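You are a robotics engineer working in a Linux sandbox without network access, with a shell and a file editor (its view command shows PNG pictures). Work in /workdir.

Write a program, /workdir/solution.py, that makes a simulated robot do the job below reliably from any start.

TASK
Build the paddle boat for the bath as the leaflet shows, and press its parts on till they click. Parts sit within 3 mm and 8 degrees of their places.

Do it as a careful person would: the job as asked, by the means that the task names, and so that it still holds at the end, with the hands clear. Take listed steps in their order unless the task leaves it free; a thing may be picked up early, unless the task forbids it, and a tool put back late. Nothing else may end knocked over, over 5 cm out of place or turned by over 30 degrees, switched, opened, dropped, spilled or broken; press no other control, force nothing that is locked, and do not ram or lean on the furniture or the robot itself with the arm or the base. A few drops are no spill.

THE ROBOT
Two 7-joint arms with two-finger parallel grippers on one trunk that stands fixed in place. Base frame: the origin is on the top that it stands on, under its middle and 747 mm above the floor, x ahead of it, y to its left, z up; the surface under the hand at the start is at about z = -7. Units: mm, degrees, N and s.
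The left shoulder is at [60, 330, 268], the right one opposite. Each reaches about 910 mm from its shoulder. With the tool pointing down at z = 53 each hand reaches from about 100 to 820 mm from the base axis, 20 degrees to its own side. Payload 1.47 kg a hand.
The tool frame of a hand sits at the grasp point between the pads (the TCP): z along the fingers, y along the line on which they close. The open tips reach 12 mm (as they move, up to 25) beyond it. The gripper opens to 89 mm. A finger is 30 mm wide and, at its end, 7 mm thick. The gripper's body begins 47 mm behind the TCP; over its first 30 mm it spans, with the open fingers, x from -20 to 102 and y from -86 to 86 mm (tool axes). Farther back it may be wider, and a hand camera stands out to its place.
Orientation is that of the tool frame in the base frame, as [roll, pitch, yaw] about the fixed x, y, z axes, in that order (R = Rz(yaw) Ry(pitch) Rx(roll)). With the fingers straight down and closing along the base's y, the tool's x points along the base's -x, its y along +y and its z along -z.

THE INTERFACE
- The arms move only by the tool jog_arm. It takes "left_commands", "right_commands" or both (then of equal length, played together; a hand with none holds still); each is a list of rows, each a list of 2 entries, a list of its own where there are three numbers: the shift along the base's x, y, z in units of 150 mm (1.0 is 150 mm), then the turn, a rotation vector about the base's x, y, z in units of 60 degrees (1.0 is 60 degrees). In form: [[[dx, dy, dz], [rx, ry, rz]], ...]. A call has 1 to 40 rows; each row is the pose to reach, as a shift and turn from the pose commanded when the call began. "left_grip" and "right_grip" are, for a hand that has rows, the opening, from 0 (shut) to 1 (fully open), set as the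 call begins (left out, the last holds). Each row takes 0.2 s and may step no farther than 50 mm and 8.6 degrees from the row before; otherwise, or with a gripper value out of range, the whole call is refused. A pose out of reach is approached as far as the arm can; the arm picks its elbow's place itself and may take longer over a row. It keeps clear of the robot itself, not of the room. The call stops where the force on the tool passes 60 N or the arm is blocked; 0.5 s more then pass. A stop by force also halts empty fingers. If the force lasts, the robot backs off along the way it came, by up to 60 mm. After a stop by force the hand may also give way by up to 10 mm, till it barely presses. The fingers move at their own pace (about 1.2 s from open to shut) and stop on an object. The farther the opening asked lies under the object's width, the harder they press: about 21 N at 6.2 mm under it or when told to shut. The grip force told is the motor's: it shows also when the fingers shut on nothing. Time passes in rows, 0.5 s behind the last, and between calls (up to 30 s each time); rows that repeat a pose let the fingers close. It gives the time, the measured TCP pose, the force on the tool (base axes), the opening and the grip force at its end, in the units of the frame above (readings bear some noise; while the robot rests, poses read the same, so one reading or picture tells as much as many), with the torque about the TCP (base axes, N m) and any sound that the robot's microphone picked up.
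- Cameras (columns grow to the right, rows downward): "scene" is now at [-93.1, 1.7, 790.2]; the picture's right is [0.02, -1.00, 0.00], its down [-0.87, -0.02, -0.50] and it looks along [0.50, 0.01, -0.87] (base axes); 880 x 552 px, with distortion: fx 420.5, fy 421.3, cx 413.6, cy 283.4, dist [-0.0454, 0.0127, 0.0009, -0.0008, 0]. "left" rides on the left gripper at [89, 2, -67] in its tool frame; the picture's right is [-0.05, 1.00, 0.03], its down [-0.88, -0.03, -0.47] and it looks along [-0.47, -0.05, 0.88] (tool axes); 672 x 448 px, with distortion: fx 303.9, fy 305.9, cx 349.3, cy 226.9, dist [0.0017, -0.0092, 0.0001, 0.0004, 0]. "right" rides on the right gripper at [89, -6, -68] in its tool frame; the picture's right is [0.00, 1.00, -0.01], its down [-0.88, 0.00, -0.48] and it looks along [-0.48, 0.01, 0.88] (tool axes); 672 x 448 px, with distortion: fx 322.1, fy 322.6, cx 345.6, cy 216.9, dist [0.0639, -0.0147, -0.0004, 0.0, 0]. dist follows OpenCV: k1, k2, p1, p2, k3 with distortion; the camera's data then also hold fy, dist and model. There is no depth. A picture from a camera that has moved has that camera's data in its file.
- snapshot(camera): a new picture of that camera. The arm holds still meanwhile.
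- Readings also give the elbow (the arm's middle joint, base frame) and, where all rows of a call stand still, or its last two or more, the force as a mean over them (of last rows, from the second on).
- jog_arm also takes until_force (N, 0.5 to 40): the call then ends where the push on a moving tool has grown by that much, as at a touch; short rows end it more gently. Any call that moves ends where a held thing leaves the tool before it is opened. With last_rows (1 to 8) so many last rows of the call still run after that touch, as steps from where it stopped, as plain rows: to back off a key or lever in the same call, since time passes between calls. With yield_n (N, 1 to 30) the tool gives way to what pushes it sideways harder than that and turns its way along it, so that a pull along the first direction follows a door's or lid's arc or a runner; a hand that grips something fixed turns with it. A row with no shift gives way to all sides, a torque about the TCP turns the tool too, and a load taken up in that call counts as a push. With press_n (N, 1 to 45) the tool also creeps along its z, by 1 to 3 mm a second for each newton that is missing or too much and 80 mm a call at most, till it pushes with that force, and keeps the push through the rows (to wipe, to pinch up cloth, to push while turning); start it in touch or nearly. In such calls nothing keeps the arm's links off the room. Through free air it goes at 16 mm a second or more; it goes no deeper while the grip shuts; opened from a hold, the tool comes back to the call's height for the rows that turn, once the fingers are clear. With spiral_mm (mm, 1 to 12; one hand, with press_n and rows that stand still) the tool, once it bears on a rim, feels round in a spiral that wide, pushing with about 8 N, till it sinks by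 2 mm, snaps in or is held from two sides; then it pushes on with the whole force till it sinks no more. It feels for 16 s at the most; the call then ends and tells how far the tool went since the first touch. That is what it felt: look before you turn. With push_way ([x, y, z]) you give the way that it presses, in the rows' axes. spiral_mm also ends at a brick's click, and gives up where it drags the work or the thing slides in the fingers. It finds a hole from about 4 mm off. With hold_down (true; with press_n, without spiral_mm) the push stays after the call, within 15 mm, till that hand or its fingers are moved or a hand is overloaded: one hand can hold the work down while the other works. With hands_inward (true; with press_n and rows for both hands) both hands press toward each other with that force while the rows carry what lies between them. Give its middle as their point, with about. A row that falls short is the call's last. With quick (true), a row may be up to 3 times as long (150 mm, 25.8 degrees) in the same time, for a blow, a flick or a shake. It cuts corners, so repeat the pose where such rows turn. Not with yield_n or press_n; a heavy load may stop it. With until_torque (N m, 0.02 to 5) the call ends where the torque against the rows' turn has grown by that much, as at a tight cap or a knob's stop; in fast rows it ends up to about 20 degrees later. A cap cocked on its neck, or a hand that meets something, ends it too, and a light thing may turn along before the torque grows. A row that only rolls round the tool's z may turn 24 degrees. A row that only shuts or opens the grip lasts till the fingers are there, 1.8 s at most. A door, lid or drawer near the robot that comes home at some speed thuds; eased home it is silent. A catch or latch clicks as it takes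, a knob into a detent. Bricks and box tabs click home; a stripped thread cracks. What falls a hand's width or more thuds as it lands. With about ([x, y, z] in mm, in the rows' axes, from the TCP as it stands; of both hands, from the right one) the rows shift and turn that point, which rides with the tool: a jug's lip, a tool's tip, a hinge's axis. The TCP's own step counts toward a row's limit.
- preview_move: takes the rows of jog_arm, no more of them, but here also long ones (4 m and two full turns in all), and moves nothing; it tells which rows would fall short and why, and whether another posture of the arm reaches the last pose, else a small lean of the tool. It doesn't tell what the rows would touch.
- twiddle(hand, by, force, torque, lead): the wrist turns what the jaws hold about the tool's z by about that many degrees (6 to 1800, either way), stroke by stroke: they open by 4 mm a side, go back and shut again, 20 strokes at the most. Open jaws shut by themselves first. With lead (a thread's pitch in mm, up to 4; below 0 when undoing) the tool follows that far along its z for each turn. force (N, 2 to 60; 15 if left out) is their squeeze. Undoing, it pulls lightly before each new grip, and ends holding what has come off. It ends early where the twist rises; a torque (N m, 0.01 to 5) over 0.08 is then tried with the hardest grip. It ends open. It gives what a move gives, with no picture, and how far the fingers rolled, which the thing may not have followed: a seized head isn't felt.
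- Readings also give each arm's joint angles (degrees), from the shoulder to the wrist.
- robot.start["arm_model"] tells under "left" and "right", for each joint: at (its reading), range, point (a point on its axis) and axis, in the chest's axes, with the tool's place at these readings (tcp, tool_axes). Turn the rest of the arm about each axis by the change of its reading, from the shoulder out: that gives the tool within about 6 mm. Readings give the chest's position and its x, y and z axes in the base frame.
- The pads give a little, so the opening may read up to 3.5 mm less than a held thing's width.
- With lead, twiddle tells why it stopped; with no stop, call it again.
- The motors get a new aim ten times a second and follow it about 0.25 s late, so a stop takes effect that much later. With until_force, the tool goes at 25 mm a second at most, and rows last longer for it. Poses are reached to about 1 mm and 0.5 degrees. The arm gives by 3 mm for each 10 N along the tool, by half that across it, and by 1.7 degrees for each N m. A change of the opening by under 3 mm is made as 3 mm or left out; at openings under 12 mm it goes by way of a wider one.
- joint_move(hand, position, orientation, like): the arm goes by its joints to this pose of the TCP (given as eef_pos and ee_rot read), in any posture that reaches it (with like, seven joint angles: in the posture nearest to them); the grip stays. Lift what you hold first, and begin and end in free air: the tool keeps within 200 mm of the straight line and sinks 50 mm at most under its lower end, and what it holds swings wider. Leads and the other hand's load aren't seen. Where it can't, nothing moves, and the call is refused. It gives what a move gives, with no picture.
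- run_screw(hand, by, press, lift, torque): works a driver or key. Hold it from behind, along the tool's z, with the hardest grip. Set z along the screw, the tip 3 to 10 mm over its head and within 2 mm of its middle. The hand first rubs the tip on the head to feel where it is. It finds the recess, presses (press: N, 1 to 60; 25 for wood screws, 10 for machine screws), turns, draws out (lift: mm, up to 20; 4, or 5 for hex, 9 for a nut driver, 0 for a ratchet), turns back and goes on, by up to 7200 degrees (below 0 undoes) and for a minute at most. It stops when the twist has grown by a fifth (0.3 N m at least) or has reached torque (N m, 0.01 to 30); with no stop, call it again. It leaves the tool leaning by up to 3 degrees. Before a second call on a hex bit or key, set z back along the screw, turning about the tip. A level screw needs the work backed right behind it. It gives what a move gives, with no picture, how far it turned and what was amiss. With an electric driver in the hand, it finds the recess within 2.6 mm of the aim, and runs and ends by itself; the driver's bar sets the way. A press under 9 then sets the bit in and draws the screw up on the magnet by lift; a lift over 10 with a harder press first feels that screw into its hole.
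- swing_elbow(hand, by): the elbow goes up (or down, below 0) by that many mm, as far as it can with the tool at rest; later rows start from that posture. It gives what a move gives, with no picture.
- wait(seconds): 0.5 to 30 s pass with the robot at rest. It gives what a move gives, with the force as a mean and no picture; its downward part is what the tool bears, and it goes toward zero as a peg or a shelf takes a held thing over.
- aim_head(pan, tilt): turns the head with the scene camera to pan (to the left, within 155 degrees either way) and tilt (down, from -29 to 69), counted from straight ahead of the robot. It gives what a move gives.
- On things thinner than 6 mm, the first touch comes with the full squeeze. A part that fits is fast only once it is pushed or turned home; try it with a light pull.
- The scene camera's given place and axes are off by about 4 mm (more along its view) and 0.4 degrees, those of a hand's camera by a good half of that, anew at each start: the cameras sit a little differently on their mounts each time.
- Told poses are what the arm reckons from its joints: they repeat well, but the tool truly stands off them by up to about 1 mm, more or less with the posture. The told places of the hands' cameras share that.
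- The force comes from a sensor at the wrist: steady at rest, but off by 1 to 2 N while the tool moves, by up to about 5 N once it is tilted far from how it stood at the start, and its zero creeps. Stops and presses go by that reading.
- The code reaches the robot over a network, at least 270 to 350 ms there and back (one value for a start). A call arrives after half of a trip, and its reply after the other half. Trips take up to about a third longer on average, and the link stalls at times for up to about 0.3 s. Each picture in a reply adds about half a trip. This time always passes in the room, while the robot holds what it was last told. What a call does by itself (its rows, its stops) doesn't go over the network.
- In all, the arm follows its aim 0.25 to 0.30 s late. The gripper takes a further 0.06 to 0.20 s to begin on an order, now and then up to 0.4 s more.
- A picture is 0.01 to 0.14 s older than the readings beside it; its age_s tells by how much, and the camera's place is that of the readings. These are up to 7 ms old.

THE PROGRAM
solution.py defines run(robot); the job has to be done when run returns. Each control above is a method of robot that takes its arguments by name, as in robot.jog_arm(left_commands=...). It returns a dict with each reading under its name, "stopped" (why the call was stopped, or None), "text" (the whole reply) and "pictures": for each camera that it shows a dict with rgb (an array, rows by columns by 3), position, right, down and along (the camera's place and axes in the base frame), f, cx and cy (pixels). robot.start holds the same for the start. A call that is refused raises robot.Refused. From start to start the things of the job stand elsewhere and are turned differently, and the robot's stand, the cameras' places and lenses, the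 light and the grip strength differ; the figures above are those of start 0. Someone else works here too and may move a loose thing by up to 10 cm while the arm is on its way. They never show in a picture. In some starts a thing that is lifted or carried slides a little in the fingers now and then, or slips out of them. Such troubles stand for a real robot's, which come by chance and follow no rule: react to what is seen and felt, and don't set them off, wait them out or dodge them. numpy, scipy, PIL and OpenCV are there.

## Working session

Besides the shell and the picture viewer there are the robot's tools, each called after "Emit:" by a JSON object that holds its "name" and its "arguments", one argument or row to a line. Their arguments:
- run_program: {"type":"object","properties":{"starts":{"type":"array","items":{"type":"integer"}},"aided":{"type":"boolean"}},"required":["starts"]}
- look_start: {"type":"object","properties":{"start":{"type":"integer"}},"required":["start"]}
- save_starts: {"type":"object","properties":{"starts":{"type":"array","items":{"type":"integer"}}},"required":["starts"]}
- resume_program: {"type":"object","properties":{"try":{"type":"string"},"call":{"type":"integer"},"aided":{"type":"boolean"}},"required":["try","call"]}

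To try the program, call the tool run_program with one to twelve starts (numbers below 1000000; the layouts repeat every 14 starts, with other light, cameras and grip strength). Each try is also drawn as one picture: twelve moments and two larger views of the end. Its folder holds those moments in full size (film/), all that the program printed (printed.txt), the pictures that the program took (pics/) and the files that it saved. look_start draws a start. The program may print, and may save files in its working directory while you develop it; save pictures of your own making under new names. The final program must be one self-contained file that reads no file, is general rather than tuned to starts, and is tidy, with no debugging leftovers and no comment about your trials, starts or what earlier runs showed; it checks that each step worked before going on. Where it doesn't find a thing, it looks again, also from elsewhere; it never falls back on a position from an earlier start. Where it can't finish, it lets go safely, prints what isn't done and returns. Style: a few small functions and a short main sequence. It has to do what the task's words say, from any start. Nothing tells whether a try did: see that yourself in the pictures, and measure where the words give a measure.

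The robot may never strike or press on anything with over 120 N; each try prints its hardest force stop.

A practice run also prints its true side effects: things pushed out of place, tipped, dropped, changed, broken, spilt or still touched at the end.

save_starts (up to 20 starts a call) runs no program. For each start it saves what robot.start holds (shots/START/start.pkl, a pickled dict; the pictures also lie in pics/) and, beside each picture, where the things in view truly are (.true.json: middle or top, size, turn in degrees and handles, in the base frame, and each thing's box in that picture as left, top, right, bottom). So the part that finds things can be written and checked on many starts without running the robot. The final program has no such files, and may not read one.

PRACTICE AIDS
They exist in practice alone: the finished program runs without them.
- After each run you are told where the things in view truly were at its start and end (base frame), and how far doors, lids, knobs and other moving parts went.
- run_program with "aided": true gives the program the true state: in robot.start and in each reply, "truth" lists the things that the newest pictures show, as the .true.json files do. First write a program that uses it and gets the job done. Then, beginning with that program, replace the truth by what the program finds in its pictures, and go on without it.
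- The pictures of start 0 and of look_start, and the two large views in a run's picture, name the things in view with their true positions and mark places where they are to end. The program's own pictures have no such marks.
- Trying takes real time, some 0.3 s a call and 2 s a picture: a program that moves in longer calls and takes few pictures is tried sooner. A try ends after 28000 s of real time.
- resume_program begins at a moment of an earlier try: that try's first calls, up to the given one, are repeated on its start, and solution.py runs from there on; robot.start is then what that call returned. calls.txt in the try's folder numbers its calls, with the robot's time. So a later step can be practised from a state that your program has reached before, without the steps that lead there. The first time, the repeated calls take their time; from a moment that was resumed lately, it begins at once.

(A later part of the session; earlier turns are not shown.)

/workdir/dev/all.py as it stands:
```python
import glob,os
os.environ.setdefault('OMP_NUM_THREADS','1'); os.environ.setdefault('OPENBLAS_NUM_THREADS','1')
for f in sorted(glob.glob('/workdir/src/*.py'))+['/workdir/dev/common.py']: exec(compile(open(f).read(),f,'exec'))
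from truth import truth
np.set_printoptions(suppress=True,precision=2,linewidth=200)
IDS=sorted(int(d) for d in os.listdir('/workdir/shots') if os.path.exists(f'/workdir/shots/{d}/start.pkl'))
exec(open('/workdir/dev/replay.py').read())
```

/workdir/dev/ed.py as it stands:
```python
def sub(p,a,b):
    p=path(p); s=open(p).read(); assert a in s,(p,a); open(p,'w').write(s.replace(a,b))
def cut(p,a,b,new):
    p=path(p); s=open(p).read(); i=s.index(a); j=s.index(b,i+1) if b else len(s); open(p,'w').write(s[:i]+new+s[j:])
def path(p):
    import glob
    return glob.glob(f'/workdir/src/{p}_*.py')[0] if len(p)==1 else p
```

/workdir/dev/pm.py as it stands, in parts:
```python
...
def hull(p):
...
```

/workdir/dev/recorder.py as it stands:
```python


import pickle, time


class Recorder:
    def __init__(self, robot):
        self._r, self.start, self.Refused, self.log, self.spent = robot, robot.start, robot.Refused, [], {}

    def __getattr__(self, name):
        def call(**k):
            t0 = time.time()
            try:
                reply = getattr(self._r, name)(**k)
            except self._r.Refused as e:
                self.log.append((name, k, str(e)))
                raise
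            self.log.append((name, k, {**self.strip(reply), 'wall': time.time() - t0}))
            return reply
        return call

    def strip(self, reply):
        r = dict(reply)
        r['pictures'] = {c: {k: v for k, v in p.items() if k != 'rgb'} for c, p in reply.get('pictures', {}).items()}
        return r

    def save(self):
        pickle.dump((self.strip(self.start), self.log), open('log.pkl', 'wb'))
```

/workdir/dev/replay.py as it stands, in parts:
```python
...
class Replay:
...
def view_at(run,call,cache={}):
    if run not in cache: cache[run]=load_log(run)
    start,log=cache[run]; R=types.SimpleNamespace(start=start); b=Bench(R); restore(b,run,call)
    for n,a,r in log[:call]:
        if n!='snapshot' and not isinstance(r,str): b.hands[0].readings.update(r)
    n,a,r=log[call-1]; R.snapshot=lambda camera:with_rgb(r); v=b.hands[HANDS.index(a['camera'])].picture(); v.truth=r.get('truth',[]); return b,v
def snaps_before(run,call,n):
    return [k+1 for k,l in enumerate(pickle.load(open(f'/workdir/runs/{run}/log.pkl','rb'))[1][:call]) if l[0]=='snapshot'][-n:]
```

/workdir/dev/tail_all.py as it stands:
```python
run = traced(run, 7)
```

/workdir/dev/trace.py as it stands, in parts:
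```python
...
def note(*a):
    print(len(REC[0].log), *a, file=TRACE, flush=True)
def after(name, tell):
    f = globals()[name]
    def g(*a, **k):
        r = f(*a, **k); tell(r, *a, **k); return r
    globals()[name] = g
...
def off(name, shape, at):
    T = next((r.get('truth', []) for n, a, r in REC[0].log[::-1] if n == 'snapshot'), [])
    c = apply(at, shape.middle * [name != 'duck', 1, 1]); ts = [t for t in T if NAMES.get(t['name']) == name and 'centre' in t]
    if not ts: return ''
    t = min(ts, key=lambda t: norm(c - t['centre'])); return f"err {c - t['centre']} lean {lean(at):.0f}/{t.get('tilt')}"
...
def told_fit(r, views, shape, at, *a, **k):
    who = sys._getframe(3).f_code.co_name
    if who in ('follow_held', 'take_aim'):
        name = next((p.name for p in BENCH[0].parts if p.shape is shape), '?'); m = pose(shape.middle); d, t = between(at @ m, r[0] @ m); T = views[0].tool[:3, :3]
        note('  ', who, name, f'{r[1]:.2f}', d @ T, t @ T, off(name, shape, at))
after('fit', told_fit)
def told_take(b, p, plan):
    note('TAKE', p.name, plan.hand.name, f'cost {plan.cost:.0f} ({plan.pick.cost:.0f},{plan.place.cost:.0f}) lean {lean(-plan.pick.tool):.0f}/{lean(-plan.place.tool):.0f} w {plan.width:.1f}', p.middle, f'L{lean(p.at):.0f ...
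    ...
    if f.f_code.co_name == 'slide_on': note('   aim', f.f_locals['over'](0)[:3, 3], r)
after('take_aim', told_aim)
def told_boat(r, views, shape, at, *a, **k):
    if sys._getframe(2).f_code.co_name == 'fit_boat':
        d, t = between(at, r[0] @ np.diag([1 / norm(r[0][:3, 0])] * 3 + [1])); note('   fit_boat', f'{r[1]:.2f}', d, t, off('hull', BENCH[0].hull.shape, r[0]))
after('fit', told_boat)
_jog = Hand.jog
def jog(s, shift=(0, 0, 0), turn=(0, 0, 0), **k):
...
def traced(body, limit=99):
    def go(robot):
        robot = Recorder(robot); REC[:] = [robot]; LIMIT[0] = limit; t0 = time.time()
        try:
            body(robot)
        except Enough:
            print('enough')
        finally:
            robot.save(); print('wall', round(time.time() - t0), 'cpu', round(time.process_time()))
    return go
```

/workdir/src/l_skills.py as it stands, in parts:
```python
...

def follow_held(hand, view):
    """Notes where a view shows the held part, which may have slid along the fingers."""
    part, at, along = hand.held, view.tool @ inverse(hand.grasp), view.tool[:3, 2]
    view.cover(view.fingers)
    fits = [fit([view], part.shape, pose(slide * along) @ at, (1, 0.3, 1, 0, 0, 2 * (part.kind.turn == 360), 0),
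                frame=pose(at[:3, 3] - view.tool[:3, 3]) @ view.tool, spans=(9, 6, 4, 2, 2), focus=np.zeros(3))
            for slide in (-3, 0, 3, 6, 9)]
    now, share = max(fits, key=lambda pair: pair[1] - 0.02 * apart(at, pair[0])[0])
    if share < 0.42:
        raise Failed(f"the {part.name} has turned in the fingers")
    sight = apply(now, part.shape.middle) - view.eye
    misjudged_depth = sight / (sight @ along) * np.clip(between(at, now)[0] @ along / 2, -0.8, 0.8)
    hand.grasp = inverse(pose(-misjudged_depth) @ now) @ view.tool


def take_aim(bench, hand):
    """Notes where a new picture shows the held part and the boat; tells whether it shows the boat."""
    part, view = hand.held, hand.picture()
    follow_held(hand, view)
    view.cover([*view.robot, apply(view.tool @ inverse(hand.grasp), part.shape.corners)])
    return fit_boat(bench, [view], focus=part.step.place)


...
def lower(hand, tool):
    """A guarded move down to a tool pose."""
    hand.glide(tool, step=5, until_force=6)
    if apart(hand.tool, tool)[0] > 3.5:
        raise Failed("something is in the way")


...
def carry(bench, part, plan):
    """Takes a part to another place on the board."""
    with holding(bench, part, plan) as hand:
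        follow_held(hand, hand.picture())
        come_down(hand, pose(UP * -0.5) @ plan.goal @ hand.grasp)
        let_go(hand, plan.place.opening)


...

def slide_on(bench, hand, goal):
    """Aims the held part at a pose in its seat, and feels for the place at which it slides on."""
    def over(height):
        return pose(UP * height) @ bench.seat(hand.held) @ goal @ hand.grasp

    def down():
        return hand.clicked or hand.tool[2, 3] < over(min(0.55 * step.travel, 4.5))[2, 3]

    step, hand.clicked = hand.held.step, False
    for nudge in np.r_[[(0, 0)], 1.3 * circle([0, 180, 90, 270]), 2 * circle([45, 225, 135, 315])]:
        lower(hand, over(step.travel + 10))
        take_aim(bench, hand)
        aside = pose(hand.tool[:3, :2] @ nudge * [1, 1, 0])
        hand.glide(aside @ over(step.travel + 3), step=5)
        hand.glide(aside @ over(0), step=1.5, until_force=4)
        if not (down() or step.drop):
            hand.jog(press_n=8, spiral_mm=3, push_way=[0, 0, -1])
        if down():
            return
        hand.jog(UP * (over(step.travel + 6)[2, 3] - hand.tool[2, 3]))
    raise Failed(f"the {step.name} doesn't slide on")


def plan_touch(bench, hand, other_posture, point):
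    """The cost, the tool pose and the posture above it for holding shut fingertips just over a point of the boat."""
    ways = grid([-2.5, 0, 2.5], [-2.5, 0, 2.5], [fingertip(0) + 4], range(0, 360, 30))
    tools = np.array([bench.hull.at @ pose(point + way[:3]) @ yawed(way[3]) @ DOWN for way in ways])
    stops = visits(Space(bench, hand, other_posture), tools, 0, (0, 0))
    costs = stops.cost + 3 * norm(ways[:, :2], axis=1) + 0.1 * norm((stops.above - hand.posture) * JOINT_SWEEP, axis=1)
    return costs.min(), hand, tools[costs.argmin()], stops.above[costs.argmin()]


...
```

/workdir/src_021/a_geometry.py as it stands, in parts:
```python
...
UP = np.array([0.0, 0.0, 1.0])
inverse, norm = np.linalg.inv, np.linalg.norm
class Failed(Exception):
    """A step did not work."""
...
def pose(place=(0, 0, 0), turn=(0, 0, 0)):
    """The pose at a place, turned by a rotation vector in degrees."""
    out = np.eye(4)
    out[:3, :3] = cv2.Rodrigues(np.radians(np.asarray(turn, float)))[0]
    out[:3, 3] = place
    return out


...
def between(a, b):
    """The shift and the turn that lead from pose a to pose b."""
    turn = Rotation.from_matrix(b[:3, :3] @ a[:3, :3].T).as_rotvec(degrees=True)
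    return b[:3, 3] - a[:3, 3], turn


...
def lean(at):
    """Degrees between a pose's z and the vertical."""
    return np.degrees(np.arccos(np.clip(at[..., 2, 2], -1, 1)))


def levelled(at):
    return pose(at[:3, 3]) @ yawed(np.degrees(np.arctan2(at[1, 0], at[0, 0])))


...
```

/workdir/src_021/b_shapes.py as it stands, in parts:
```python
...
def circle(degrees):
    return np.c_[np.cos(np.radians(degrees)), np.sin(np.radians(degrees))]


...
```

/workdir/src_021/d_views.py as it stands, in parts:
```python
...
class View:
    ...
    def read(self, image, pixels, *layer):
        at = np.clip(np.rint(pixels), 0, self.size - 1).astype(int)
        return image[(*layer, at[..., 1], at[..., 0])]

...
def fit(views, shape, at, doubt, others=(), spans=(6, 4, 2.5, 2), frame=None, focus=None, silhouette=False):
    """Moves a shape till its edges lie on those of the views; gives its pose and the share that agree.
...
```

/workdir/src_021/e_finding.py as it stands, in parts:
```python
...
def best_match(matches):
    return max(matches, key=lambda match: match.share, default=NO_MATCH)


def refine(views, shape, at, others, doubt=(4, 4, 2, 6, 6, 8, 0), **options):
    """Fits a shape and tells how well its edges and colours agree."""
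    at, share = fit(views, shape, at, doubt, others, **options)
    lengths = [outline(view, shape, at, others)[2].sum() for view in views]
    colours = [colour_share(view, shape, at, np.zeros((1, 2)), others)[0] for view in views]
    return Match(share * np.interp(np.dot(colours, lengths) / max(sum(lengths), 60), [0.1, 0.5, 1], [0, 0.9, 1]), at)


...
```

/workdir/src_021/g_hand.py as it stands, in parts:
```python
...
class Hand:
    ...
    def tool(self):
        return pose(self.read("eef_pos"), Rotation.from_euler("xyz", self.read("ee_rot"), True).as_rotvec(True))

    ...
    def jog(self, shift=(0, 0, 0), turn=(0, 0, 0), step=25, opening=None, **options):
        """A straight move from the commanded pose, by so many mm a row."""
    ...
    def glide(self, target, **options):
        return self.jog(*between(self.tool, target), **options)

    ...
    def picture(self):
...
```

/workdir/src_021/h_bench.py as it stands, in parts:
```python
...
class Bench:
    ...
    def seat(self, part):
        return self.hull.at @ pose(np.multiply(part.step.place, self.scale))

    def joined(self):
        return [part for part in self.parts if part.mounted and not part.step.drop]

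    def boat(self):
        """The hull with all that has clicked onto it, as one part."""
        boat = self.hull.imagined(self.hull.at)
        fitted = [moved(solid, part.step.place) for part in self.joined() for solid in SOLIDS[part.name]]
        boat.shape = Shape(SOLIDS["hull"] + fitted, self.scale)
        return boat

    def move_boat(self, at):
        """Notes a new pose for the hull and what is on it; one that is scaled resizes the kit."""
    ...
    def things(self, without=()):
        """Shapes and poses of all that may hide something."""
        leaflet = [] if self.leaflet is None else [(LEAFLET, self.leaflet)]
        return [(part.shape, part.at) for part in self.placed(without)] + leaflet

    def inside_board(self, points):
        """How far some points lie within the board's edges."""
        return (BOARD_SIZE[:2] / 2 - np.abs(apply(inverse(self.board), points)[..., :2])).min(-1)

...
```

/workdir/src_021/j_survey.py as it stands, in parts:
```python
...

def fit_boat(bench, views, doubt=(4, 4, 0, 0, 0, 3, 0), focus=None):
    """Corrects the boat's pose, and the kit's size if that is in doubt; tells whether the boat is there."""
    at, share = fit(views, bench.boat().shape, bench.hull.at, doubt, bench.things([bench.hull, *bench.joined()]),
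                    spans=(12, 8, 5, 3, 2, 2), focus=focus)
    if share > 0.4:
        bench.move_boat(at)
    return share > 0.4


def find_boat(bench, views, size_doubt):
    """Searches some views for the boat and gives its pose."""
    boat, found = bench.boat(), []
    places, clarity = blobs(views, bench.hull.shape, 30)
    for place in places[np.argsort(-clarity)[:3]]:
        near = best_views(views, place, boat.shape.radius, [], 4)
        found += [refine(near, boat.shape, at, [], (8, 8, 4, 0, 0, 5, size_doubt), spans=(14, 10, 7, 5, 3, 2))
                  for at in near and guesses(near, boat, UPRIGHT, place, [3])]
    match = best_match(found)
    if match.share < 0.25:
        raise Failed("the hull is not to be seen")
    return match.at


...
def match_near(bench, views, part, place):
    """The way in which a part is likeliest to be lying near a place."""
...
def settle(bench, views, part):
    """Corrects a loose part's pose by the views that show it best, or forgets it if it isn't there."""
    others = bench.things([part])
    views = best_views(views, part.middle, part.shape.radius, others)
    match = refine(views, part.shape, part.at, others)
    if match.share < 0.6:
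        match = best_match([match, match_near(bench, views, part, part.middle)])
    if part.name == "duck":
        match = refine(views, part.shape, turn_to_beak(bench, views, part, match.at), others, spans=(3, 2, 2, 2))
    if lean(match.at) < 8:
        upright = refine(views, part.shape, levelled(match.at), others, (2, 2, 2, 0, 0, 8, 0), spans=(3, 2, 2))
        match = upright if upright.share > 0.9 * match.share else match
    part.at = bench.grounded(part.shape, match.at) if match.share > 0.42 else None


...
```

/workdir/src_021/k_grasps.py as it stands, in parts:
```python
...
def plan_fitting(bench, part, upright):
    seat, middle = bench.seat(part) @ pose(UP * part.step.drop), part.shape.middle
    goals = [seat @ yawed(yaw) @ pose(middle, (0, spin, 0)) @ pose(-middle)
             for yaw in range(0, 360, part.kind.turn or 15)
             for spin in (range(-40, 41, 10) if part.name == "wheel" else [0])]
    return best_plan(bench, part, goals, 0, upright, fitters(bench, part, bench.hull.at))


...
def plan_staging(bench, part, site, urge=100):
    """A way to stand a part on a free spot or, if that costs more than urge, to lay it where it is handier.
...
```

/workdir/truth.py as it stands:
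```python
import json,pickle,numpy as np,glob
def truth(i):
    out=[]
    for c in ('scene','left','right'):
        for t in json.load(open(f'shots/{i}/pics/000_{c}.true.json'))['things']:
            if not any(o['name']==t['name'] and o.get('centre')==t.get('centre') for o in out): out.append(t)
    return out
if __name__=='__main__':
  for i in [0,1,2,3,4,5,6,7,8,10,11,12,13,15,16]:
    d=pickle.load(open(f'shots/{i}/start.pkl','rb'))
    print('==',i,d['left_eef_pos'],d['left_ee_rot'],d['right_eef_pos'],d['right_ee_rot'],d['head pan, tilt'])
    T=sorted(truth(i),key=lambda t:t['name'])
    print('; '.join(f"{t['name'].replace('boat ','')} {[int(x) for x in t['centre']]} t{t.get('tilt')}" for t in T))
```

```bash
cd /workdir && grep -h " aim " runs/021*/trace.txt | awk '{print $NF}' | sort | uniq -c; python3 - <<'E'
exec(open('dev/ed.py').read())
sub('l',"def follow_held(hand, view):","def follow_held(bench, hand, view):")
sub('l',"if share < 0.42:","if share < 0.42 - bench.restless / 120:")
sub('l',"    follow_held(hand, view)","    follow_held(bench, hand, view)")
sub('l',"follow_held(hand, hand.picture())","follow_held(bench, hand, hand.picture())")
cut('l','def slide_on','def plan_touch','''def slide_on(bench, hand, goal):
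    """Aims the held part at a pose in its seat, and feels for the place at which it slides on."""
    def over(height):
        return pose(UP * height) @ bench.seat(hand.held) @ goal @ hand.grasp

    def down():
        return hand.clicked or hand.tool[2, 3] < over(min(0.55 * step.travel, 4.5))[2, 3]

    def astray():
        return take_aim(bench, hand) and norm((over(0) - hand.tool)[:2, 3]) > 3.5

    step, hand.clicked = hand.held.step, False
    for nudge in np.r_[[(0, 0)], 1.3 * circle([0, 180, 90, 270]), 2 * circle([45, 225, 135, 315])]:
        lower(hand, over(step.travel + 10))
        take_aim(bench, hand)
        aside = pose(hand.tool[:3, :2] @ nudge * [1, 1, 0])
        hand.glide(aside @ over(step.travel + 3), step=5)
        hand.glide(aside @ over(0), step=1.5, until_force=4)
        if not (down() or step.drop):
            hand.jog(press_n=8, spiral_mm=3, push_way=[0, 0, -1])
        if down() and (hand.clicked or step.drop or not astray()):
            return
        hand.jog(UP * (over(step.travel + 6)[2, 3] - hand.tool[2, 3]))
    raise Failed(f"the {step.name} doesn't slide on")


''')
cut('j','def fit_boat','def find_boat','''def fit_boat(bench, views, doubt=(4, 4, 0, 0, 0, 3, 0), focus=None):
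    """Corrects the boat's pose, and the kit's size if that is in doubt; tells whether the boat is there."""
    shape, others = bench.boat().shape, bench.things([bench.hull, *bench.joined()])
    at, share = max((fit(views, shape, bench.hull.at, doubt, others, spans=(*wider, 12, 8, 5, 3, 2, 2), focus=focus)
                     for wider in ((), (26, 18))), key=lambda pair: pair[1])
    if share > 0.4:
        bench.move_boat(at)
    return share > 0.4


''')
sub('j','''        match = best_match([match, match_near(bench, views, part, part.middle)])
''','''        askew = [refine(views, part.shape, part.at @ pose(UP * 3, (*tilt, 0)), others, spans=(10, 7, 5, 3, 2))
                 for tilt in 16 * circle(range(0, 360, 60))]
        match = best_match([match, match_near(bench, views, part, part.middle),
                            *(each for each in askew if each.share > match.share + 0.2)])
''')
E
cat > dev/t61.py <<'E'
exec(open('dev/all.py').read())
for run,call,k in (('021_start27',481,6),('021_start25',630,9)):
    V=[view_at(run,c) for c in snaps_before(run,call,2)]; b=V[0][0]; V=[v for _,v in V]; p=b.parts[k]; t0=time.time()
    settle(b,V,p); print(p.name,p.at is not None and (p.middle,lean(p.at),refine(V,p.shape,p.at,b.things([p])).share),[(t['centre'],t['tilt']) for t in V[0].truth if p.name in t['name']],time.time()-t0)
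    if p.at is not None:
        pl=plan_fitting(b,p,6); print(pl.cost,plan_staging(b,p,b.hull.at).cost)
E
python3 dev/t61.py
```

```text
      1 False
     47 True
vent (array([260.78,  65.45,  59.63]), np.float64(21.321541569012975), np.float64(0.788711268170129)) [([261.0, 65.0, 60.0], 22)] 0.6945641040802002
15.779379174857699 17.90720522525365
wheelhouse False [([319.0, 181.0, 96.0], 13), ([124.0, 670.0, 11.0], 10)] 1.1324517726898193
```

```bash
cd /workdir && python3 - <<'E'
exec(open('dev/ed.py').read())
cut('j','        askew = [','        match = best_match([match, match_near(bench, views, part, part.middle),','''        askew = [refine(views, part.shape, part.at @ pose((off * y, -off * x, 3), (16 * x, 16 * y, 0)), others,
                        spans=(10, 7, 5, 3, 2)) for x, y in circle(range(0, 360, 60)) for off in (-7, 0, 7)]
''')
sub('j','''    if lean(match.at) < 8:
        upright = refine(views, part.shape, levelled(match.at), others, (2, 2, 2, 0, 0, 8, 0), spans=(3, 2, 2))
        match = upright if upright.share > 0.9 * match.share else match
''','''    if lean(match.at) < 10:
        upright = refine(views, part.shape, levelled(match.at), others, (2, 2, 2, 0, 0, 8, 0), spans=(4, 3, 2, 2))
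        on_edge = abs(bench.inside_board(part.middle)) < part.shape.radius
        match = upright if upright.share > (0.9 if on_edge else 0.8) * match.share else match
''')
sub('dev/trace.py',"    if who in ('follow_held', 'take_aim'):","    if 0:")
sub('dev/trace.py',"def told_take(","""_fh = follow_held
def follow_held(b, h, v):
    global fit
    at, S, f = v.tool @ inverse(h.grasp), [], fit
    def fit(*a, **k):
        r = f(*a, **k); S.append(round(r[1] * 100)); return r
    try: _fh(b, h, v)
    finally:
        fit = f; now = v.tool @ inverse(h.grasp); d, t = between(at, now)
        note('  ', 'follow_held', h.held.name, f'{max(S) / 100:.2f}', d @ v.tool[:3, :3], t @ v.tool[:3, :3], off(h.held.name, h.held.shape, now))
def told_take(""")
sub('dev/trace.py',"after('take_aim', told_aim)","""    if f.f_code.co_name == 'astray': note('   astray', (f.f_locals['over'](0) - h.tool)[:3, 3], r)
after('take_aim', told_aim)""")
cut('dev/trace.py','def told_boat','_jog = Hand','''_fb = fit_boat
def fit_boat(b, *a, **k):
    global fit
    at, S, f = b.hull.at, [], fit
    def fit(*a, **k):
        r = f(*a, **k); S.append(round(r[1] * 100)); return r
    r = _fb(b, *a, **k); fit = f
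    note('   fit_boat', f'{max(S) / 100:.2f}', S, *between(at, b.hull.at), off('hull', b.hull.shape, b.hull.at)); return r
''')
E
python3 dev/t61.py; cat dev/digest.py; awk '($1>=512 && $1<=548)' runs/021_start19/trace.txt | cut -c1-170
```

```text
vent (array([260.78,  65.45,  59.63]), np.float64(21.321541569012975), np.float64(0.788711268170129)) [([261.0, 65.0, 60.0], 22)] 1.76295804977417
15.779379174857699 17.90720522525365
wheelhouse False [([319.0, 181.0, 96.0], 13), ([124.0, 670.0, 11.0], 10)] 2.3755393028259277
import sys,re,numpy as np
V=lambda s:np.array(s.split(),float)
for run in sys.argv[1:]:
    print('==',run); line=''; aim=None
    for l in open(f'/workdir/runs/{run}/trace.txt'):
        w=l.split(); br=re.findall(r'\[([-\d. e+]*)\]',l)
        if w[1]=='TAKE':
            if line: print(line)
            line=f"{w[0]} {w[2]} {w[3][0]}{w[5]} {w[8]}"; aim=None
        elif w[1]=='FAILED': line+=' !!'+l[l.index('FAILED')+7:].split('[')[0][:45]
        elif w[1]=='width': line+=' w'+w[2]
        elif w[1]=='aim': aim=V(br[0]); line+=' |'
        elif w[1]=='check_seated': line+=' seen'+w[3]
        elif w[1]=='SPIRAL': line+=f' @{(V(br[0])-aim).round(1)}'+'*'*('snap' in l.split("'")[0])
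        elif w[1]=='HOME': line+=' HOME'; aim=None; z0=None
        elif w[1]=='level': line+=' level'+str(V(br[0]))
        elif w[1]=='jog' and 'HOME' in line:
            p,F=V(br[2]),V(br[3]); z0=p if z0 is None else z0
            if 'snap' in l: line+=f' snap{F[2]:.0f}N {(p-z0).round(1)}'
        elif w[1]=='SLID': line+=' '+' '.join(w[1:])
        elif w[1]=='jog' and aim is not None:
            sh,p,F=V(br[0]),V(br[2]),V(br[3]); d=p-aim
            if sh[2]<-7.2: line+=f' ({d[0]:.1f},{d[1]:.1f})z{d[2]:.1f}'+('*' if 'snap' in l else '')
            elif 'snap' in l: line+=f' snap{F[2]:.0f}N z{d[2]:.1f}'
        elif w[1]=='jog' and ('stopped' in l and V(br[0])[2]<-8 or 'thud' in l): line+=' STOP'+(' thud' if 'thud' in l else '')
    print(line)
512 TAKE ring left cost 37 (18,4) lean 0/0 w 43.5 [157.9 560.4   4.4] L0 -> [358.9  92.4  78.1] L0 t 1085.8
514    grip_part ring 0.85 [0.1 0.1 0. ] [0. 0. 0.] err [0.  0.5 0.4] lean 0/0
523    follow_held ring 0.81 [-1.4  0.1 -0. ] [-0.  0.  0.] err [-0.2 -0.2 -0.9] lean 0/0
523    fit_boat 0.77 [-0.  -0.1  0. ] [-0.   0.   0.1] err [-0.   0.2  1. ] lean 0/0
524      jog l [ -0.6  -0.9 -17.8] [-0.2  0.1  0.1] -> [358.5  91.1 161.8] F [-0.4  0.8  0. ] 44.5  
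525    follow_held ring 0.84 [-0.3 -0.  -0. ] [ 0. -0.  0.] err [ 0.7  0.4 -0.9] lean 0/0
525    fit_boat 0.76 [ 0.3 -0.1  0. ] [-0. -0.  0.] err [0.2 0.  1. ] lean 0/0
525    aim [358.9  90.8 105.1] True
527      jog l [  0.5  -0.7 -50.1] [ 0.1 -0.4  0. ] -> [359.3  90.9 139.3] F [-0.6  0.8  0.1] 44.5  stopped in row 13 (left hand): the force
529      jog l [-0.3 -0.3  4. ] [ 0.3 -0.1  0. ] -> [358.9  91.3 162.4] F [-0.5  0.5  0.1] 44.5  
530    follow_held ring 0.84 [-0. -0.  0.] [ 0.  0. -0.] err [ 0.5  1.7 -0.5] lean 0/1
530    fit_boat 0.77 [0.1 0.4 0. ] [0. 0. 0.] err [0.3 0.4 1. ] lean 0/0
530    aim [359.   91.2 105.1] True
532      jog l [  0.4   0.  -49.6] [-0.   0.3  0. ] -> [358.9  89.4 140.4] F [-0.6  0.7  0.4] 44.5  stopped in row 12 (left hand): the force
534      jog l [0.1 2.1 4.1] [-0.4 -0.   0. ] -> [358.9  91.6 162.3] F [-0.4  0.6 -0.1] 44.5  
535    follow_held ring 0.83 [-0. -0. -0.] [ 0. -0. -0.] err [ 0.2  1.  -0.7] lean 0/1
535    fit_boat 0.76 [ 0.1 -0.2  0. ] [-0. -0.  0.] err [0.4 0.2 1. ] lean 0/0
535    aim [359.   91.  105.1] True
537      jog l [  0.5  -0.2 -49.2] [-0.1  0.3  0. ] -> [359.6  92.  139.3] F [-0.7  0.5  0.8] 44.5  stopped in row 13 (left hand): the force
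539      jog l [-0.2 -1.4  4.4] [-0.   0.3  0. ] -> [359.1  90.7 162.1] F [-0.4  0.5  0.4] 44.5  
540    follow_held ring 0.82 [-0.  0.  0.] [-0.  0.  0.] err [ 0.6  1.1 -0.2] lean 1/1
540    fit_boat 0.76 [-0.1  0.1  0. ] [-0.  -0.   0.1] err [0.3 0.3 1. ] lean 0/0
540    aim [359.   91.1 105.1] True
542      jog l [  0.   -0.  -50.6] [ 0.1  0.4 -0.4] -> [357.7  91.5 104.7] F [0.1 0.7 0.2] 44.5  
547    fit_boat 0.76 [-0.4 -0.2  0. ] [ 0.   0.  -0.2] err [-0.1  0.1  1. ] lean 0/0
547    check_seated ring 0.80 [-0.7  0.4 -0.8] [-0.  0.  0.] err [ 0.1  0.7 -0.6] lean 0/0
547 CHECKPOINT crown
```

```bash
cd /workdir && python3 - <<'E'
exec(open('dev/ed.py').read())
cut('j','        askew = [','        match = best_match([match, match_near(bench, views, part, part.middle),','''        askew = [refine(views, part.shape, part.at @ pose(UP * 3, (*tilt, 0)), others, spans=(10, 7, 5, 3, 2))
                 for tilt in 16 * circle(range(0, 360, 60))]
''')
sub('dev/digest.py',"        elif w[1]=='SLID'","        elif w[1]=='astray': line+=f' a{np.hypot(*V(br[0])[:2]):.1f}'+'?'*(w[-1]=='False')\n        elif w[1]=='follow_held' and (float(w[3])<.52 or np.abs(V(br[0])).max()>2.2): line+=f' held{w[3]}{V(br[0])}'\n        elif w[1]=='SLID'")
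sub('dev/trace.py',"'cpu', round(time.process_time()))","'cpu', round(time.process_time()), 'MB', __import__('resource').getrusage(0).ru_maxrss // 1024)")
E
./build.sh dev/recorder.py dev/trace.py dev/tail_all.py; cat > dev/t62.py <<'E'
import os,glob
os.chdir('/workdir/v'); os.environ['OMP_NUM_THREADS']='1'
exec(open('/workdir/solution.py').read()); exec(open('/workdir/dev/common.py').read()); _r=restore; exec(open('/workdir/dev/replay.py').read())
try: run(Replay(sys.argv[1],int(sys.argv[2])))
except End: print('end')
E
python3 dev/t62.py 021_start0 150; tail -22 v/trace.txt | cut -c1-150
```

```text
1961 solution.py
wall 117 cpu 118 MB 529
end
111    follow_held ballast 0.86 [-1.9  0.1 -0.2] [-0.  0.  0.] err [-0.   0.3  0.6] lean 0/0
111    fit_boat 0.74 [74, 74] [-0.1  0.1  0. ] [-0.  -0.  -0.1] err [-0.9  0.3  0.6] lean 0/0
112      jog r [ -0.7   1.4 -42.3] [-0.1  0.  -0.1] -> [509.1  35.5 106.1] F [-0.1 -0.2 -0.5] 25.9  
113    follow_held ballast 0.86 [ 0.1 -0.  -0.1] [-0.  0. -0.] err [-0.8  0.7  0.7] lean 0/0
113    fit_boat 0.71 [71, 71] [0.1 0.2 0. ] [ 0.  0. -0.] err [-0.8  0.5  0.6] lean 0/0
113    aim [509.3  36.   72.6] True
115      jog r [  0.5   0.4 -26.2] [-0.1 -0.   0. ] -> [509.7  36.8  73.1] F [-0.1 -0.1 -0.6] 25.9  
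120    fit_boat 0.69 [69, 69] [-0.3  0.2  0. ] [ 0. -0.  0.] err [-1.1  0.7  0.6] lean 0/0
120    check_seated ballast 0.77 [0.7 0.1 0.5] [ 0.  0. -0.] err [-0.4  0.8  1.1] lean 0/0
120 CHECKPOINT cabin
124 TAKE cabin left cost 5 (0,0) lean 0/0 w 55.6 [ 439.7 -141.1   14.5] L0 -> [509.9  34.7  38.2] L0 t 265.8
129    grip_part cabin 0.64 [0.5 0.3 0. ] [0. 0. 0.] err [0.3 1.2 0.5] lean 0/0
137    follow_held cabin 0.62 [0.3 0.1 0.3] [-0.  -0.   0.1] err [ 0.  -0.6  0.5] lean 0/0
137    fit_boat 0.65 [65, 63] [ 0.5 -0.4  0. ] [-0.   0.  -0.1] err [-0.6  0.3  0.6] lean 0/0
138      jog l [  1.1  -0.7 -51.9] [ 0.1 -0.1 -0.3] -> [510.9  34.2  99.1] F [ 0.  -0.5 -0.2] 55.6  
139    follow_held cabin 0.66 [-0.1 -0.   0.1] [-0.  0. -0.] err [-0.4  0.2  0. ] lean 0/0
139    fit_boat 0.55 [55, 55] [-0.9  1.3  0. ] [-0.  0.  0.] err [-1.5  1.6  0.6] lean 0/0
139    aim [509.6  35.5  76.5] True
141      jog l [ -0.5   0.4 -16. ] [ 0.1 -0.   0.2] -> [510.1  35.3  82.7] F [-0.5 -0.4  1.2] 55.6  stopped in row 9 (left hand): the force 
142 SPIRAL [510.7  35.2  76.1] [-0.1 -0.6  0.7] 2.6999999999999886 snap ''
148    fit_boat 0.74 [73, 74] [ 0.9 -0.2  0. ] [-0.  -0.   0.1] err [-0.6  0.3  0.6] lean 0/0
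148 CHECKPOINT wheel
```

Emit:
{"name": "run_program", "arguments": {
  "starts": [25,27,34,21,22,29,31,32],
  "aided": true
}}

```text
start 25: the program ran to its end; ended at 1674 s after 620 calls; force stops 0; side effects: none; picture: runs/022_start25/film.png
truly, at the start (base frame, mm): boat hull middle [247.0, 390.0, 30.0], turned -87.0 degrees; ballast block middle [182.0, 616.0, 22.0], turned 131.0 degrees; paddle wheel middle [327.0, 207.0, 34.0], turned -85.0 degrees; life ring middle [158.0, 441.0, 12.0], turned 64.0 degrees; boat cabin middle [345.0, 596.0, 27.0], turned -142.0 degrees; axle clip middle [166.0, 343.0, 14.0], turned 53.0 degrees; axle clip middle [167.0, 219.0, 14.0], turned 33.0 degrees; deck vent middle [420.0, 140.0, 17.0], turned -18.0 degrees; deck vent middle [483.0, 216.0, 16.0], turned 29.0 degrees; wheelhouse middle [282.0, 705.0, 23.0], turned 56.0 degrees; smokestack middle [360.0, 727.0, 18.0], turned 89.0 degrees; wheelhouse roof middle [124.0, 670.0, 11.0], turned 19.0 degrees; smokestack crown middle [450.0, 433.0, 14.0], turned -17.0 degrees; duck captain middle [333.0, 370.0, 18.0], turned 12.0 degrees; boat mast middle [425.0, 93.0, 15.0], turned -26.0 degrees; boat flag middle [384.0, 333.0, 14.0], turned 115.0 degrees
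truly, at the end (base frame, mm): boat hull middle [368.0, 125.0, 30.0], turned -28.0 degrees; paddle wheel middle [264.0, 174.0, 41.0], turned 152.0 degrees; life ring middle [158.0, 441.0, 12.0], turned 64.0 degrees; boat cabin middle [368.0, 125.0, 64.0], turned -28.0 degrees; axle clip middle [182.0, 160.0, 14.0], turned -112.0 degrees; axle clip middle [164.0, 218.0, 13.0], turned 34.0 degrees; deck vent middle [650.0, 57.0, 10.0], turned -162.0 degrees; deck vent middle [484.0, 217.0, 16.0], turned 29.0 degrees; wheelhouse middle [282.0, 705.0, 23.0], turned 56.0 degrees; smokestack middle [361.0, 727.0, 18.0], turned 89.0 degrees; smokestack crown middle [451.0, 433.0, 14.0], turned -16.0 degrees; duck captain middle [334.0, 370.0, 18.0], turned 12.0 degrees; boat mast middle [533.0, -49.0, 8.0], turned -7.0 degrees; boat flag middle [386.0, 330.0, 12.0], turned 116.0 degrees; teal pajama top middle [336.0, -184.0, 21.0], its own corners (two of the hem, then the upper outer ends) [[362.0, -233.0, 2.0], [330.0, -181.0, 1.0], [396.0, -148.0, 0.0], [224.0, -235.0, 1.0]], the middle of its top edge [298.0, -141.0, 1.0], 22% lying open; bath boat board middle [321.0, 394.0, 3.0], turned -87.0 degrees
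211 the left arm is held up
307 the clip doesn't slide on
314 something is in the way
399 the clip has turned in the fingers
432 it found no way there; nothing moved
494 no way to press on the boat
602 the clip doesn't slide on
enough
wall 3370 cpu 200 MB 507

start 27: the program ran to its end; ended at 2043 s after 992 calls; force stops 0; side effects: none; picture: runs/022_start27/film.png
truly, at the start (base frame, mm): boat hull middle [238.0, 361.0, 24.0], turned -75.0 degrees; ballast block middle [82.0, 588.0, 9.0], turned 13.0 degrees; paddle wheel middle [195.0, 103.0, 29.0], turned -127.0 degrees; life ring middle [441.0, 480.0, 5.0], turned 162.0 degrees; boat cabin middle [210.0, 567.0, 21.0], turned 118.0 degrees; axle clip middle [135.0, 399.0, 0.0], turned -83.0 degrees; axle clip middle [299.0, 80.0, 7.0], turned 159.0 degrees; deck vent middle [326.0, 418.0, 10.0], turned 40.0 degrees; deck vent middle [446.0, 258.0, 10.0], turned -138.0 degrees; wheelhouse middle [126.0, 708.0, 12.0], turned -49.0 degrees; smokestack middle [394.0, 625.0, 12.0], turned 180.0 degrees; wheelhouse roof middle [320.0, 689.0, 7.0], turned 75.0 degrees; smokestack crown middle [158.0, 452.0, 7.0], turned -69.0 degrees; duck captain middle [417.0, 160.0, 12.0], turned -86.0 degrees; boat mast middle [409.0, 19.0, 5.0], turned -74.0 degrees; boat flag middle [418.0, 354.0, 8.0], turned 150.0 degrees
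truly, at the end (base frame, mm): boat hull middle [291.0, 127.0, 24.0], turned 90.0 degrees; paddle wheel middle [292.0, 6.0, 36.0], turned -90.0 degrees; life ring middle [291.0, 105.0, 79.0], turned -81.0 degrees; boat cabin middle [291.0, 127.0, 59.0], turned 90.0 degrees; axle clip middle [327.0, 6.0, 50.0], turned -89.0 degrees; axle clip middle [255.0, 7.0, 50.0], turned 90.0 degrees; deck vent middle [267.0, 62.0, 56.0], turned 77.0 degrees; deck vent middle [315.0, 61.0, 56.0], turned -72.0 degrees; wheelhouse middle [291.0, 151.0, 90.0], turned 90.0 degrees; smokestack middle [291.0, 105.0, 98.0], turned 36.0 degrees; wheelhouse roof middle [291.0, 151.0, 108.0], turned -90.0 degrees; smokestack crown middle [291.0, 105.0, 124.0], turned -167.0 degrees; duck captain middle [291.0, 198.0, 62.0], turned 90.0 degrees; boat mast middle [291.0, 238.0, 81.0], turned 52.0 degrees; boat flag middle [291.0, 226.0, 126.0], turned 90.0 degrees; boat leaflet middle [589.0, 370.0, 119.0], turned -86.0 degrees
350 the clip has turned in the fingers
430 it found no way there; nothing moved
wall 2481 cpu 371 MB 503

start 34: the program ran to its end; ended at 1765 s after 824 calls; force stops 0; side effects: none; picture: runs/022_start34/film.png
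truly, at the start (base frame, mm): boat hull middle [536.0, -153.0, 26.0], turned -9.0 degrees; ballast block middle [297.0, -147.0, 18.0], turned 113.0 degrees; paddle wheel middle [663.0, -104.0, 30.0], turned -115.0 degrees; life ring middle [433.0, 27.0, 9.0], turned 49.0 degrees; boat cabin middle [400.0, -282.0, 16.0], turned -59.0 degrees; axle clip middle [769.0, -117.0, 10.0], turned 59.0 degrees; axle clip middle [862.0, -69.0, 10.0], turned -76.0 degrees; deck vent middle [512.0, -72.0, 13.0], turned -103.0 degrees; deck vent middle [822.0, -80.0, 13.0], turned 21.0 degrees; wheelhouse middle [178.0, -240.0, 12.0], turned 23.0 degrees; smokestack middle [118.0, -136.0, 8.0], turned 33.0 degrees; wheelhouse roof middle [188.0, -6.0, 6.0], turned 121.0 degrees; smokestack crown middle [382.0, -31.0, 10.0], turned -1.0 degrees; duck captain middle [609.0, -1.0, 14.0], turned -77.0 degrees; boat mast middle [555.0, -226.0, 11.0], turned 142.0 degrees; boat flag middle [745.0, -207.0, 11.0], turned 178.0 degrees
truly, at the end (base frame, mm): boat hull middle [310.0, -92.0, 26.0], turned 90.0 degrees; paddle wheel middle [310.0, -203.0, 36.0], turned -90.0 degrees; life ring middle [433.0, 27.0, 9.0], turned 49.0 degrees; boat cabin middle [310.0, -92.0, 58.0], turned 90.0 degrees; axle clip middle [277.0, -202.0, 50.0], turned -90.0 degrees; axle clip middle [343.0, -203.0, 50.0], turned -90.0 degrees; deck vent middle [288.0, -152.0, 55.0], turned -134.0 degrees; deck vent middle [332.0, -152.0, 55.0], turned -97.0 degrees; wheelhouse middle [545.0, -59.0, 19.0], turned -88.0 degrees; smokestack middle [310.0, -112.0, 93.0], turned -123.0 degrees; wheelhouse roof middle [188.0, -6.0, 6.0], turned 121.0 degrees; smokestack crown middle [661.0, -263.0, 10.0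], turned 170.0 degrees; duck captain middle [609.0, -1.0, 14.0], turned -77.0 degrees; boat mast middle [555.0, -226.0, 11.0], turned 142.0 degrees; boat flag middle [745.0, -207.0, 11.0], turned 178.0 degrees; bath boat board middle [529.0, -87.0, -1.0], turned -15.0 degrees
185 the ballast is not to be found
246 something is in the way
249 something is in the way
281 the hull has turned in the fingers
284 something is in the way
686 the left arm is held up
816 the fingers don't hold the part
enough
wall 2093 cpu 354 MB 511

start 21: the program ran to its end; ended at 930 s after 438 calls; force stops 0; side effects: none; picture: runs/022_start21/film.png
truly, at the start (base frame, mm): boat hull middle [251.0, 374.0, 25.0], turned -92.0 degrees; ballast block middle [391.0, 516.0, 18.0], turned 41.0 degrees; paddle wheel middle [328.0, 183.0, 29.0], turned 16.0 degrees; life ring middle [351.0, 450.0, 9.0], turned -46.0 degrees; boat cabin middle [196.0, 612.0, 22.0], turned -85.0 degrees; axle clip middle [176.0, 124.0, 8.0], turned 149.0 degrees; axle clip middle [190.0, 281.0, 10.0], turned 69.0 degrees; deck vent middle [173.0, 66.0, 9.0], turned 124.0 degrees; deck vent middle [377.0, 237.0, 13.0], turned 170.0 degrees; wheelhouse middle [474.0, 682.0, 18.0], turned 57.0 degrees; smokestack middle [301.0, 747.0, 8.0], turned 152.0 degrees; wheelhouse roof middle [195.0, 791.0, 3.0], turned -54.0 degrees; smokestack crown middle [125.0, 478.0, 3.0], turned 106.0 degrees; duck captain middle [391.0, 377.0, 14.0], turned 151.0 degrees; boat mast middle [186.0, 213.0, 11.0], turned 99.0 degrees; boat flag middle [428.0, 257.0, 10.0], turned 105.0 degrees
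truly, at the end (base frame, mm): boat hull middle [310.0, 146.0, 25.0], turned 89.0 degrees; paddle wheel middle [308.0, 38.0, 36.0], turned 89.0 degrees; life ring middle [352.0, 450.0, 9.0], turned -46.0 degrees; boat cabin middle [310.0, 146.0, 57.0], turned 90.0 degrees; axle clip middle [175.0, 124.0, 8.0], turned 146.0 degrees; axle clip middle [275.0, 38.0, 49.0], turned -92.0 degrees; deck vent middle [173.0, 67.0, 9.0], turned 122.0 degrees; deck vent middle [373.0, 670.0, 19.0], turned 93.0 degrees; wheelhouse middle [475.0, 682.0, 18.0], turned 57.0 degrees; smokestack middle [301.0, 747.0, 8.0], turned 152.0 degrees; wheelhouse roof middle [195.0, 791.0, 3.0], turned -54.0 degrees; smokestack crown middle [125.0, 478.0, 3.0], turned 106.0 degrees; duck captain middle [391.0, 377.0, 14.0], turned 151.0 degrees; boat mast middle [186.0, 213.0, 11.0], turned 99.0 degrees; boat flag middle [429.0, 255.0, 8.0], turned 106.0 degrees; teal pajama top middle [338.0, -201.0, 18.0], its own corners (two of the hem, then the upper outer ends) [[362.0, -250.0, -1.0], [332.0, -197.0, -2.0], [399.0, -167.0, -3.0], [224.0, -248.0, -2.0]], the middle of its top edge [302.0, -156.0, -2.0], 22% lying open
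128 something is in the way
132 something is in the way
361 the fingers don't hold the part
378 it found no way there; nothing moved
387 something is in the way
412 the fingers don't hold the part
430 the fingers don't hold the part
enough
wall 1375 cpu 258 MB 500

start 22: the program ran to its end; ended at 1768 s after 872 calls; force stops 0; side effects: none; picture: runs/022_start22/film.png
truly, at the start (base frame, mm): boat hull middle [550.0, -261.0, 25.0], turned 81.0 degrees; ballast block middle [394.0, -205.0, 17.0], turned -175.0 degrees; paddle wheel middle [725.0, -170.0, 30.0], turned 108.0 degrees; life ring middle [281.0, -99.0, 7.0], turned 35.0 degrees; boat cabin middle [423.0, -137.0, 22.0], turned -7.0 degrees; axle clip middle [722.0, -283.0, 8.0], turned -7.0 degrees; axle clip middle [869.0, -296.0, 8.0], turned -115.0 degrees; deck vent middle [767.0, -69.0, 11.0], turned 71.0 degrees; deck vent middle [704.0, -63.0, 11.0], turned -151.0 degrees; wheelhouse middle [352.0, 87.0, 17.0], turned 109.0 degrees; smokestack middle [283.0, 15.0, 13.0], turned -45.0 degrees; wheelhouse roof middle [508.0, -42.0, 8.0], turned 178.0 degrees; smokestack crown middle [527.0, 46.0, 8.0], turned -21.0 degrees; duck captain middle [647.0, -86.0, 13.0], turned 50.0 degrees; boat mast middle [843.0, -175.0, 9.0], turned -150.0 degrees; boat flag middle [653.0, -22.0, 9.0], turned -23.0 degrees
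truly, at the end (base frame, mm): boat hull middle [403.0, -133.0, 25.0], turned 90.0 degrees; paddle wheel middle [406.0, -253.0, 37.0], turned 90.0 degrees; life ring middle [403.0, -156.0, 80.0], turned -2.0 degrees; boat cabin middle [403.0, -133.0, 60.0], turned 90.0 degrees; axle clip middle [368.0, -253.0, 51.0], turned -90.0 degrees; axle clip middle [440.0, -253.0, 51.0], turned 89.0 degrees; deck vent middle [427.0, -198.0, 57.0], turned -79.0 degrees; deck vent middle [380.0, -198.0, 57.0], turned -129.0 degrees; wheelhouse middle [403.0, -109.0, 90.0], turned 90.0 degrees; smokestack middle [403.0, -155.0, 98.0], turned -14.0 degrees; wheelhouse roof middle [403.0, -109.0, 109.0], turned 90.0 degrees; smokestack crown middle [403.0, -155.0, 124.0], turned -84.0 degrees; duck captain middle [402.0, -62.0, 62.0], turned 90.0 degrees; boat mast middle [402.0, -22.0, 82.0], turned 89.0 degrees; boat flag middle [403.0, -34.0, 127.0], turned 92.0 degrees
314 it found no way there; nothing moved
wall 2168 cpu 317 MB 502

start 29: the program ran to its end; ended at 2681 s after 1354 calls; force stops 0; side effects: none; picture: runs/022_start29/film.png
truly, at the start (base frame, mm): boat hull middle [283.0, 321.0, 31.0], turned -153.0 degrees; paddle wheel middle [506.0, 96.0, 35.0], turned 64.0 degrees; life ring middle [476.0, 353.0, 12.0], turned 19.0 degrees; boat cabin middle [499.0, 465.0, 27.0], turned -165.0 degrees; axle clip middle [396.0, 168.0, 14.0], turned -100.0 degrees; axle clip middle [353.0, 55.0, 14.0], turned -97.0 degrees; deck vent middle [356.0, 139.0, 17.0], turned 47.0 degrees; deck vent middle [209.0, 102.0, 14.0], turned 167.0 degrees; wheelhouse middle [596.0, 606.0, 21.0], turned 168.0 degrees; smokestack middle [373.0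, 608.0, 19.0], turned -139.0 degrees; smokestack crown middle [341.0, 462.0, 14.0], turned -66.0 degrees; duck captain middle [430.0, 27.0, 19.0], turned -94.0 degrees; boat mast middle [528.0, 182.0, 15.0], turned -149.0 degrees; boat flag middle [440.0, -55.0, 14.0], turned 104.0 degrees; bath boat board middle [421.0, 290.0, 3.0], turned -102.0 degrees; boat leaflet middle [695.0, 242.0, 126.0], turned -101.0 degrees
truly, at the end (base frame, mm): boat hull middle [335.0, 105.0, 31.0], turned -101.0 degrees; paddle wheel middle [358.0, 222.0, 42.0], turned 79.0 degrees; life ring middle [340.0, 126.0, 85.0], turned -26.0 degrees; boat cabin middle [335.0, 105.0, 66.0], turned -101.0 degrees; axle clip middle [323.0, 228.0, 57.0], turned 79.0 degrees; axle clip middle [393.0, 215.0, 57.0], turned 79.0 degrees; deck vent middle [371.0, 164.0, 63.0], turned -46.0 degrees; deck vent middle [325.0, 173.0, 63.0], turned 162.0 degrees; wheelhouse middle [331.0, 82.0, 96.0], turned 78.0 degrees; smokestack middle [340.0, 127.0, 104.0], turned 33.0 degrees; wheelhouse roof middle [331.0, 82.0, 114.0], turned -104.0 degrees; smokestack crown middle [340.0, 127.0, 129.0], turned 16.0 degrees; duck captain middle [322.0, 36.0, 68.0], turned -102.0 degrees; boat mast middle [314.0, -3.0, 87.0], turned 32.0 degrees; boat flag middle [489.0, -32.0, 12.0], turned 34.0 degrees; folded pajama top middle [532.0, -363.0, 30.0], turned -12.0 degrees
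777 the fingers don't hold the part
885 the flag can't be brought within reach
1005 the flag can't be brought within reach
1117 the flag can't be brought within reach
1234 the flag can't be brought within reach
1352 the flag can't be brought within reach
1352 the flag can't be brought within reach
Stopped: the flag can't be brought within reach. Not fitted: flag
wall 3077 cpu 419 MB 501

start 31: the program ran to its end; ended at 2022 s after 973 calls; force stops 0; side effects: none; picture: runs/022_start31/film.png
truly, at the start (base frame, mm): boat hull middle [271.0, 365.0, 23.0], turned -99.0 degrees; ballast block middle [191.0, 428.0, 16.0], turned 170.0 degrees; paddle wheel middle [377.0, 139.0, 28.0], turned 170.0 degrees; life ring middle [479.0, 574.0, 7.0], turned 74.0 degrees; boat cabin middle [446.0, 416.0, 20.0], turned 107.0 degrees; axle clip middle [214.0, 161.0, 8.0], turned -121.0 degrees; axle clip middle [269.0, -3.0, 2.0], turned 122.0 degrees; deck vent middle [335.0, 197.0, 11.0], turned -21.0 degrees; deck vent middle [231.0, 92.0, 11.0], turned -105.0 degrees; wheelhouse middle [349.0, 689.0, 17.0], turned -179.0 degrees; smokestack middle [240.0, 776.0, 6.0], turned -13.0 degrees; wheelhouse roof middle [484.0, 668.0, 8.0], turned -21.0 degrees; smokestack crown middle [379.0, 574.0, 8.0], turned 71.0 degrees; duck captain middle [319.0, 292.0, 12.0], turned -136.0 degrees; boat mast middle [402.0, 8.0, 6.0], turned -101.0 degrees; boat flag middle [434.0, 204.0, 9.0], turned -165.0 degrees
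truly, at the end (base frame, mm): boat hull middle [376.0, 205.0, 23.0], turned -89.0 degrees; paddle wheel middle [374.0, 313.0, 34.0], turned 92.0 degrees; life ring middle [376.0, 225.0, 73.0], turned -149.0 degrees; boat cabin middle [376.0, 205.0, 55.0], turned -89.0 degrees; axle clip middle [407.0, 314.0, 47.0], turned -89.0 degrees; axle clip middle [341.0, 313.0, 47.0], turned 92.0 degrees; deck vent middle [354.0, 264.0, 53.0], turned -87.0 degrees; deck vent middle [396.0, 264.0, 53.0], turned 22.0 degrees; wheelhouse middle [377.0, 183.0, 83.0], turned 91.0 degrees; smokestack middle [376.0, 225.0, 90.0], turned 62.0 degrees; wheelhouse roof middle [377.0, 183.0, 99.0], turned -89.0 degrees; smokestack crown middle [376.0, 225.0, 113.0], turned 131.0 degrees; duck captain middle [377.0, 141.0, 57.0], turned -90.0 degrees; boat mast middle [378.0, 105.0, 75.0], turned 64.0 degrees; boat flag middle [378.0, 115.0, 116.0], turned -89.0 degrees; bath boat board middle [329.0, 367.0, -2.0], turned -92.0 degrees
849 the fingers don't hold the part
wall 2459 cpu 356 MB 503

start 32: the program ran to its end; ended at 1146 s after 552 calls; force stops 0; side effects: none; picture: runs/022_start32/film.png
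truly, at the start (base frame, mm): boat hull middle [468.0, 46.0, 23.0], turned 16.0 degrees; ballast block middle [328.0, -59.0, 15.0], turned 34.0 degrees; paddle wheel middle [670.0, 40.0, 28.0], turned -15.0 degrees; life ring middle [117.0, 160.0, 5.0], turned 43.0 degrees; boat cabin middle [220.0, 93.0, 20.0], turned 77.0 degrees; axle clip middle [680.0, 250.0, 7.0], turned -140.0 degrees; axle clip middle [525.0, 252.0, 7.0], turned -133.0 degrees; deck vent middle [407.0, 128.0, 10.0], turned -36.0 degrees; deck vent middle [623.0, 251.0, 10.0], turned 16.0 degrees; wheelhouse middle [70.0, -131.0, 9.0], turned -160.0 degrees; smokestack middle [158.0, 12.0, 11.0], turned -172.0 degrees; wheelhouse roof middle [336.0, 192.0, 6.0], turned 1.0 degrees; smokestack crown middle [329.0, 102.0, 7.0], turned 31.0 degrees; duck captain middle [722.0, 248.0, 11.0], turned -7.0 degrees; boat mast middle [610.0, 160.0, 8.0], turned -120.0 degrees; boat flag middle [379.0, 262.0, 7.0], turned 4.0 degrees
truly, at the end (base frame, mm): boat hull middle [463.0, 51.0, 23.0], turned 89.0 degrees; paddle wheel middle [462.0, -65.0, 34.0], turned -91.0 degrees; life ring middle [117.0, 160.0, 5.0], turned 43.0 degrees; boat cabin middle [463.0, 51.0, 57.0], turned 89.0 degrees; axle clip middle [425.0, -64.0, 48.0], turned -91.0 degrees; axle clip middle [495.0, -66.0, 48.0], turned 89.0 degrees; deck vent middle [438.0, -12.0, 54.0], turned -41.0 degrees; deck vent middle [484.0, -13.0, 54.0], turned 45.0 degrees; wheelhouse middle [70.0, -131.0, 9.0], turned -160.0 degrees; smokestack middle [462.0, 29.0, 94.0], turned -40.0 degrees; wheelhouse roof middle [336.0, 192.0, 6.0], turned 1.0 degrees; smokestack crown middle [329.0, 102.0, 7.0], turned 31.0 degrees; duck captain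 middle [722.0, 248.0, 11.0], turned -7.0 degrees; boat mast middle [610.0, 160.0, 8.0], turned -120.0 degrees; boat flag middle [379.0, 262.0, 7.0], turned 4.0 degrees; boat leaflet middle [373.0, 390.0, 124.0], turned 14.0 degrees
183 the fingers don't hold the part
447 the vent has turned in the fingers
552 no free way for the right arm
552 no free way for the right arm
552 no free way for the right arm
552 no free way for the right arm
552 no free way for the right arm
552 no free way for the right arm
552 no free way for the right arm
Stopped: no free way for the right arm. Not fitted: wheelhouse, ring, crown, roof, duck, mast, flag
552 no free way for the right arm
wall 1641 cpu 278 MB 522
```

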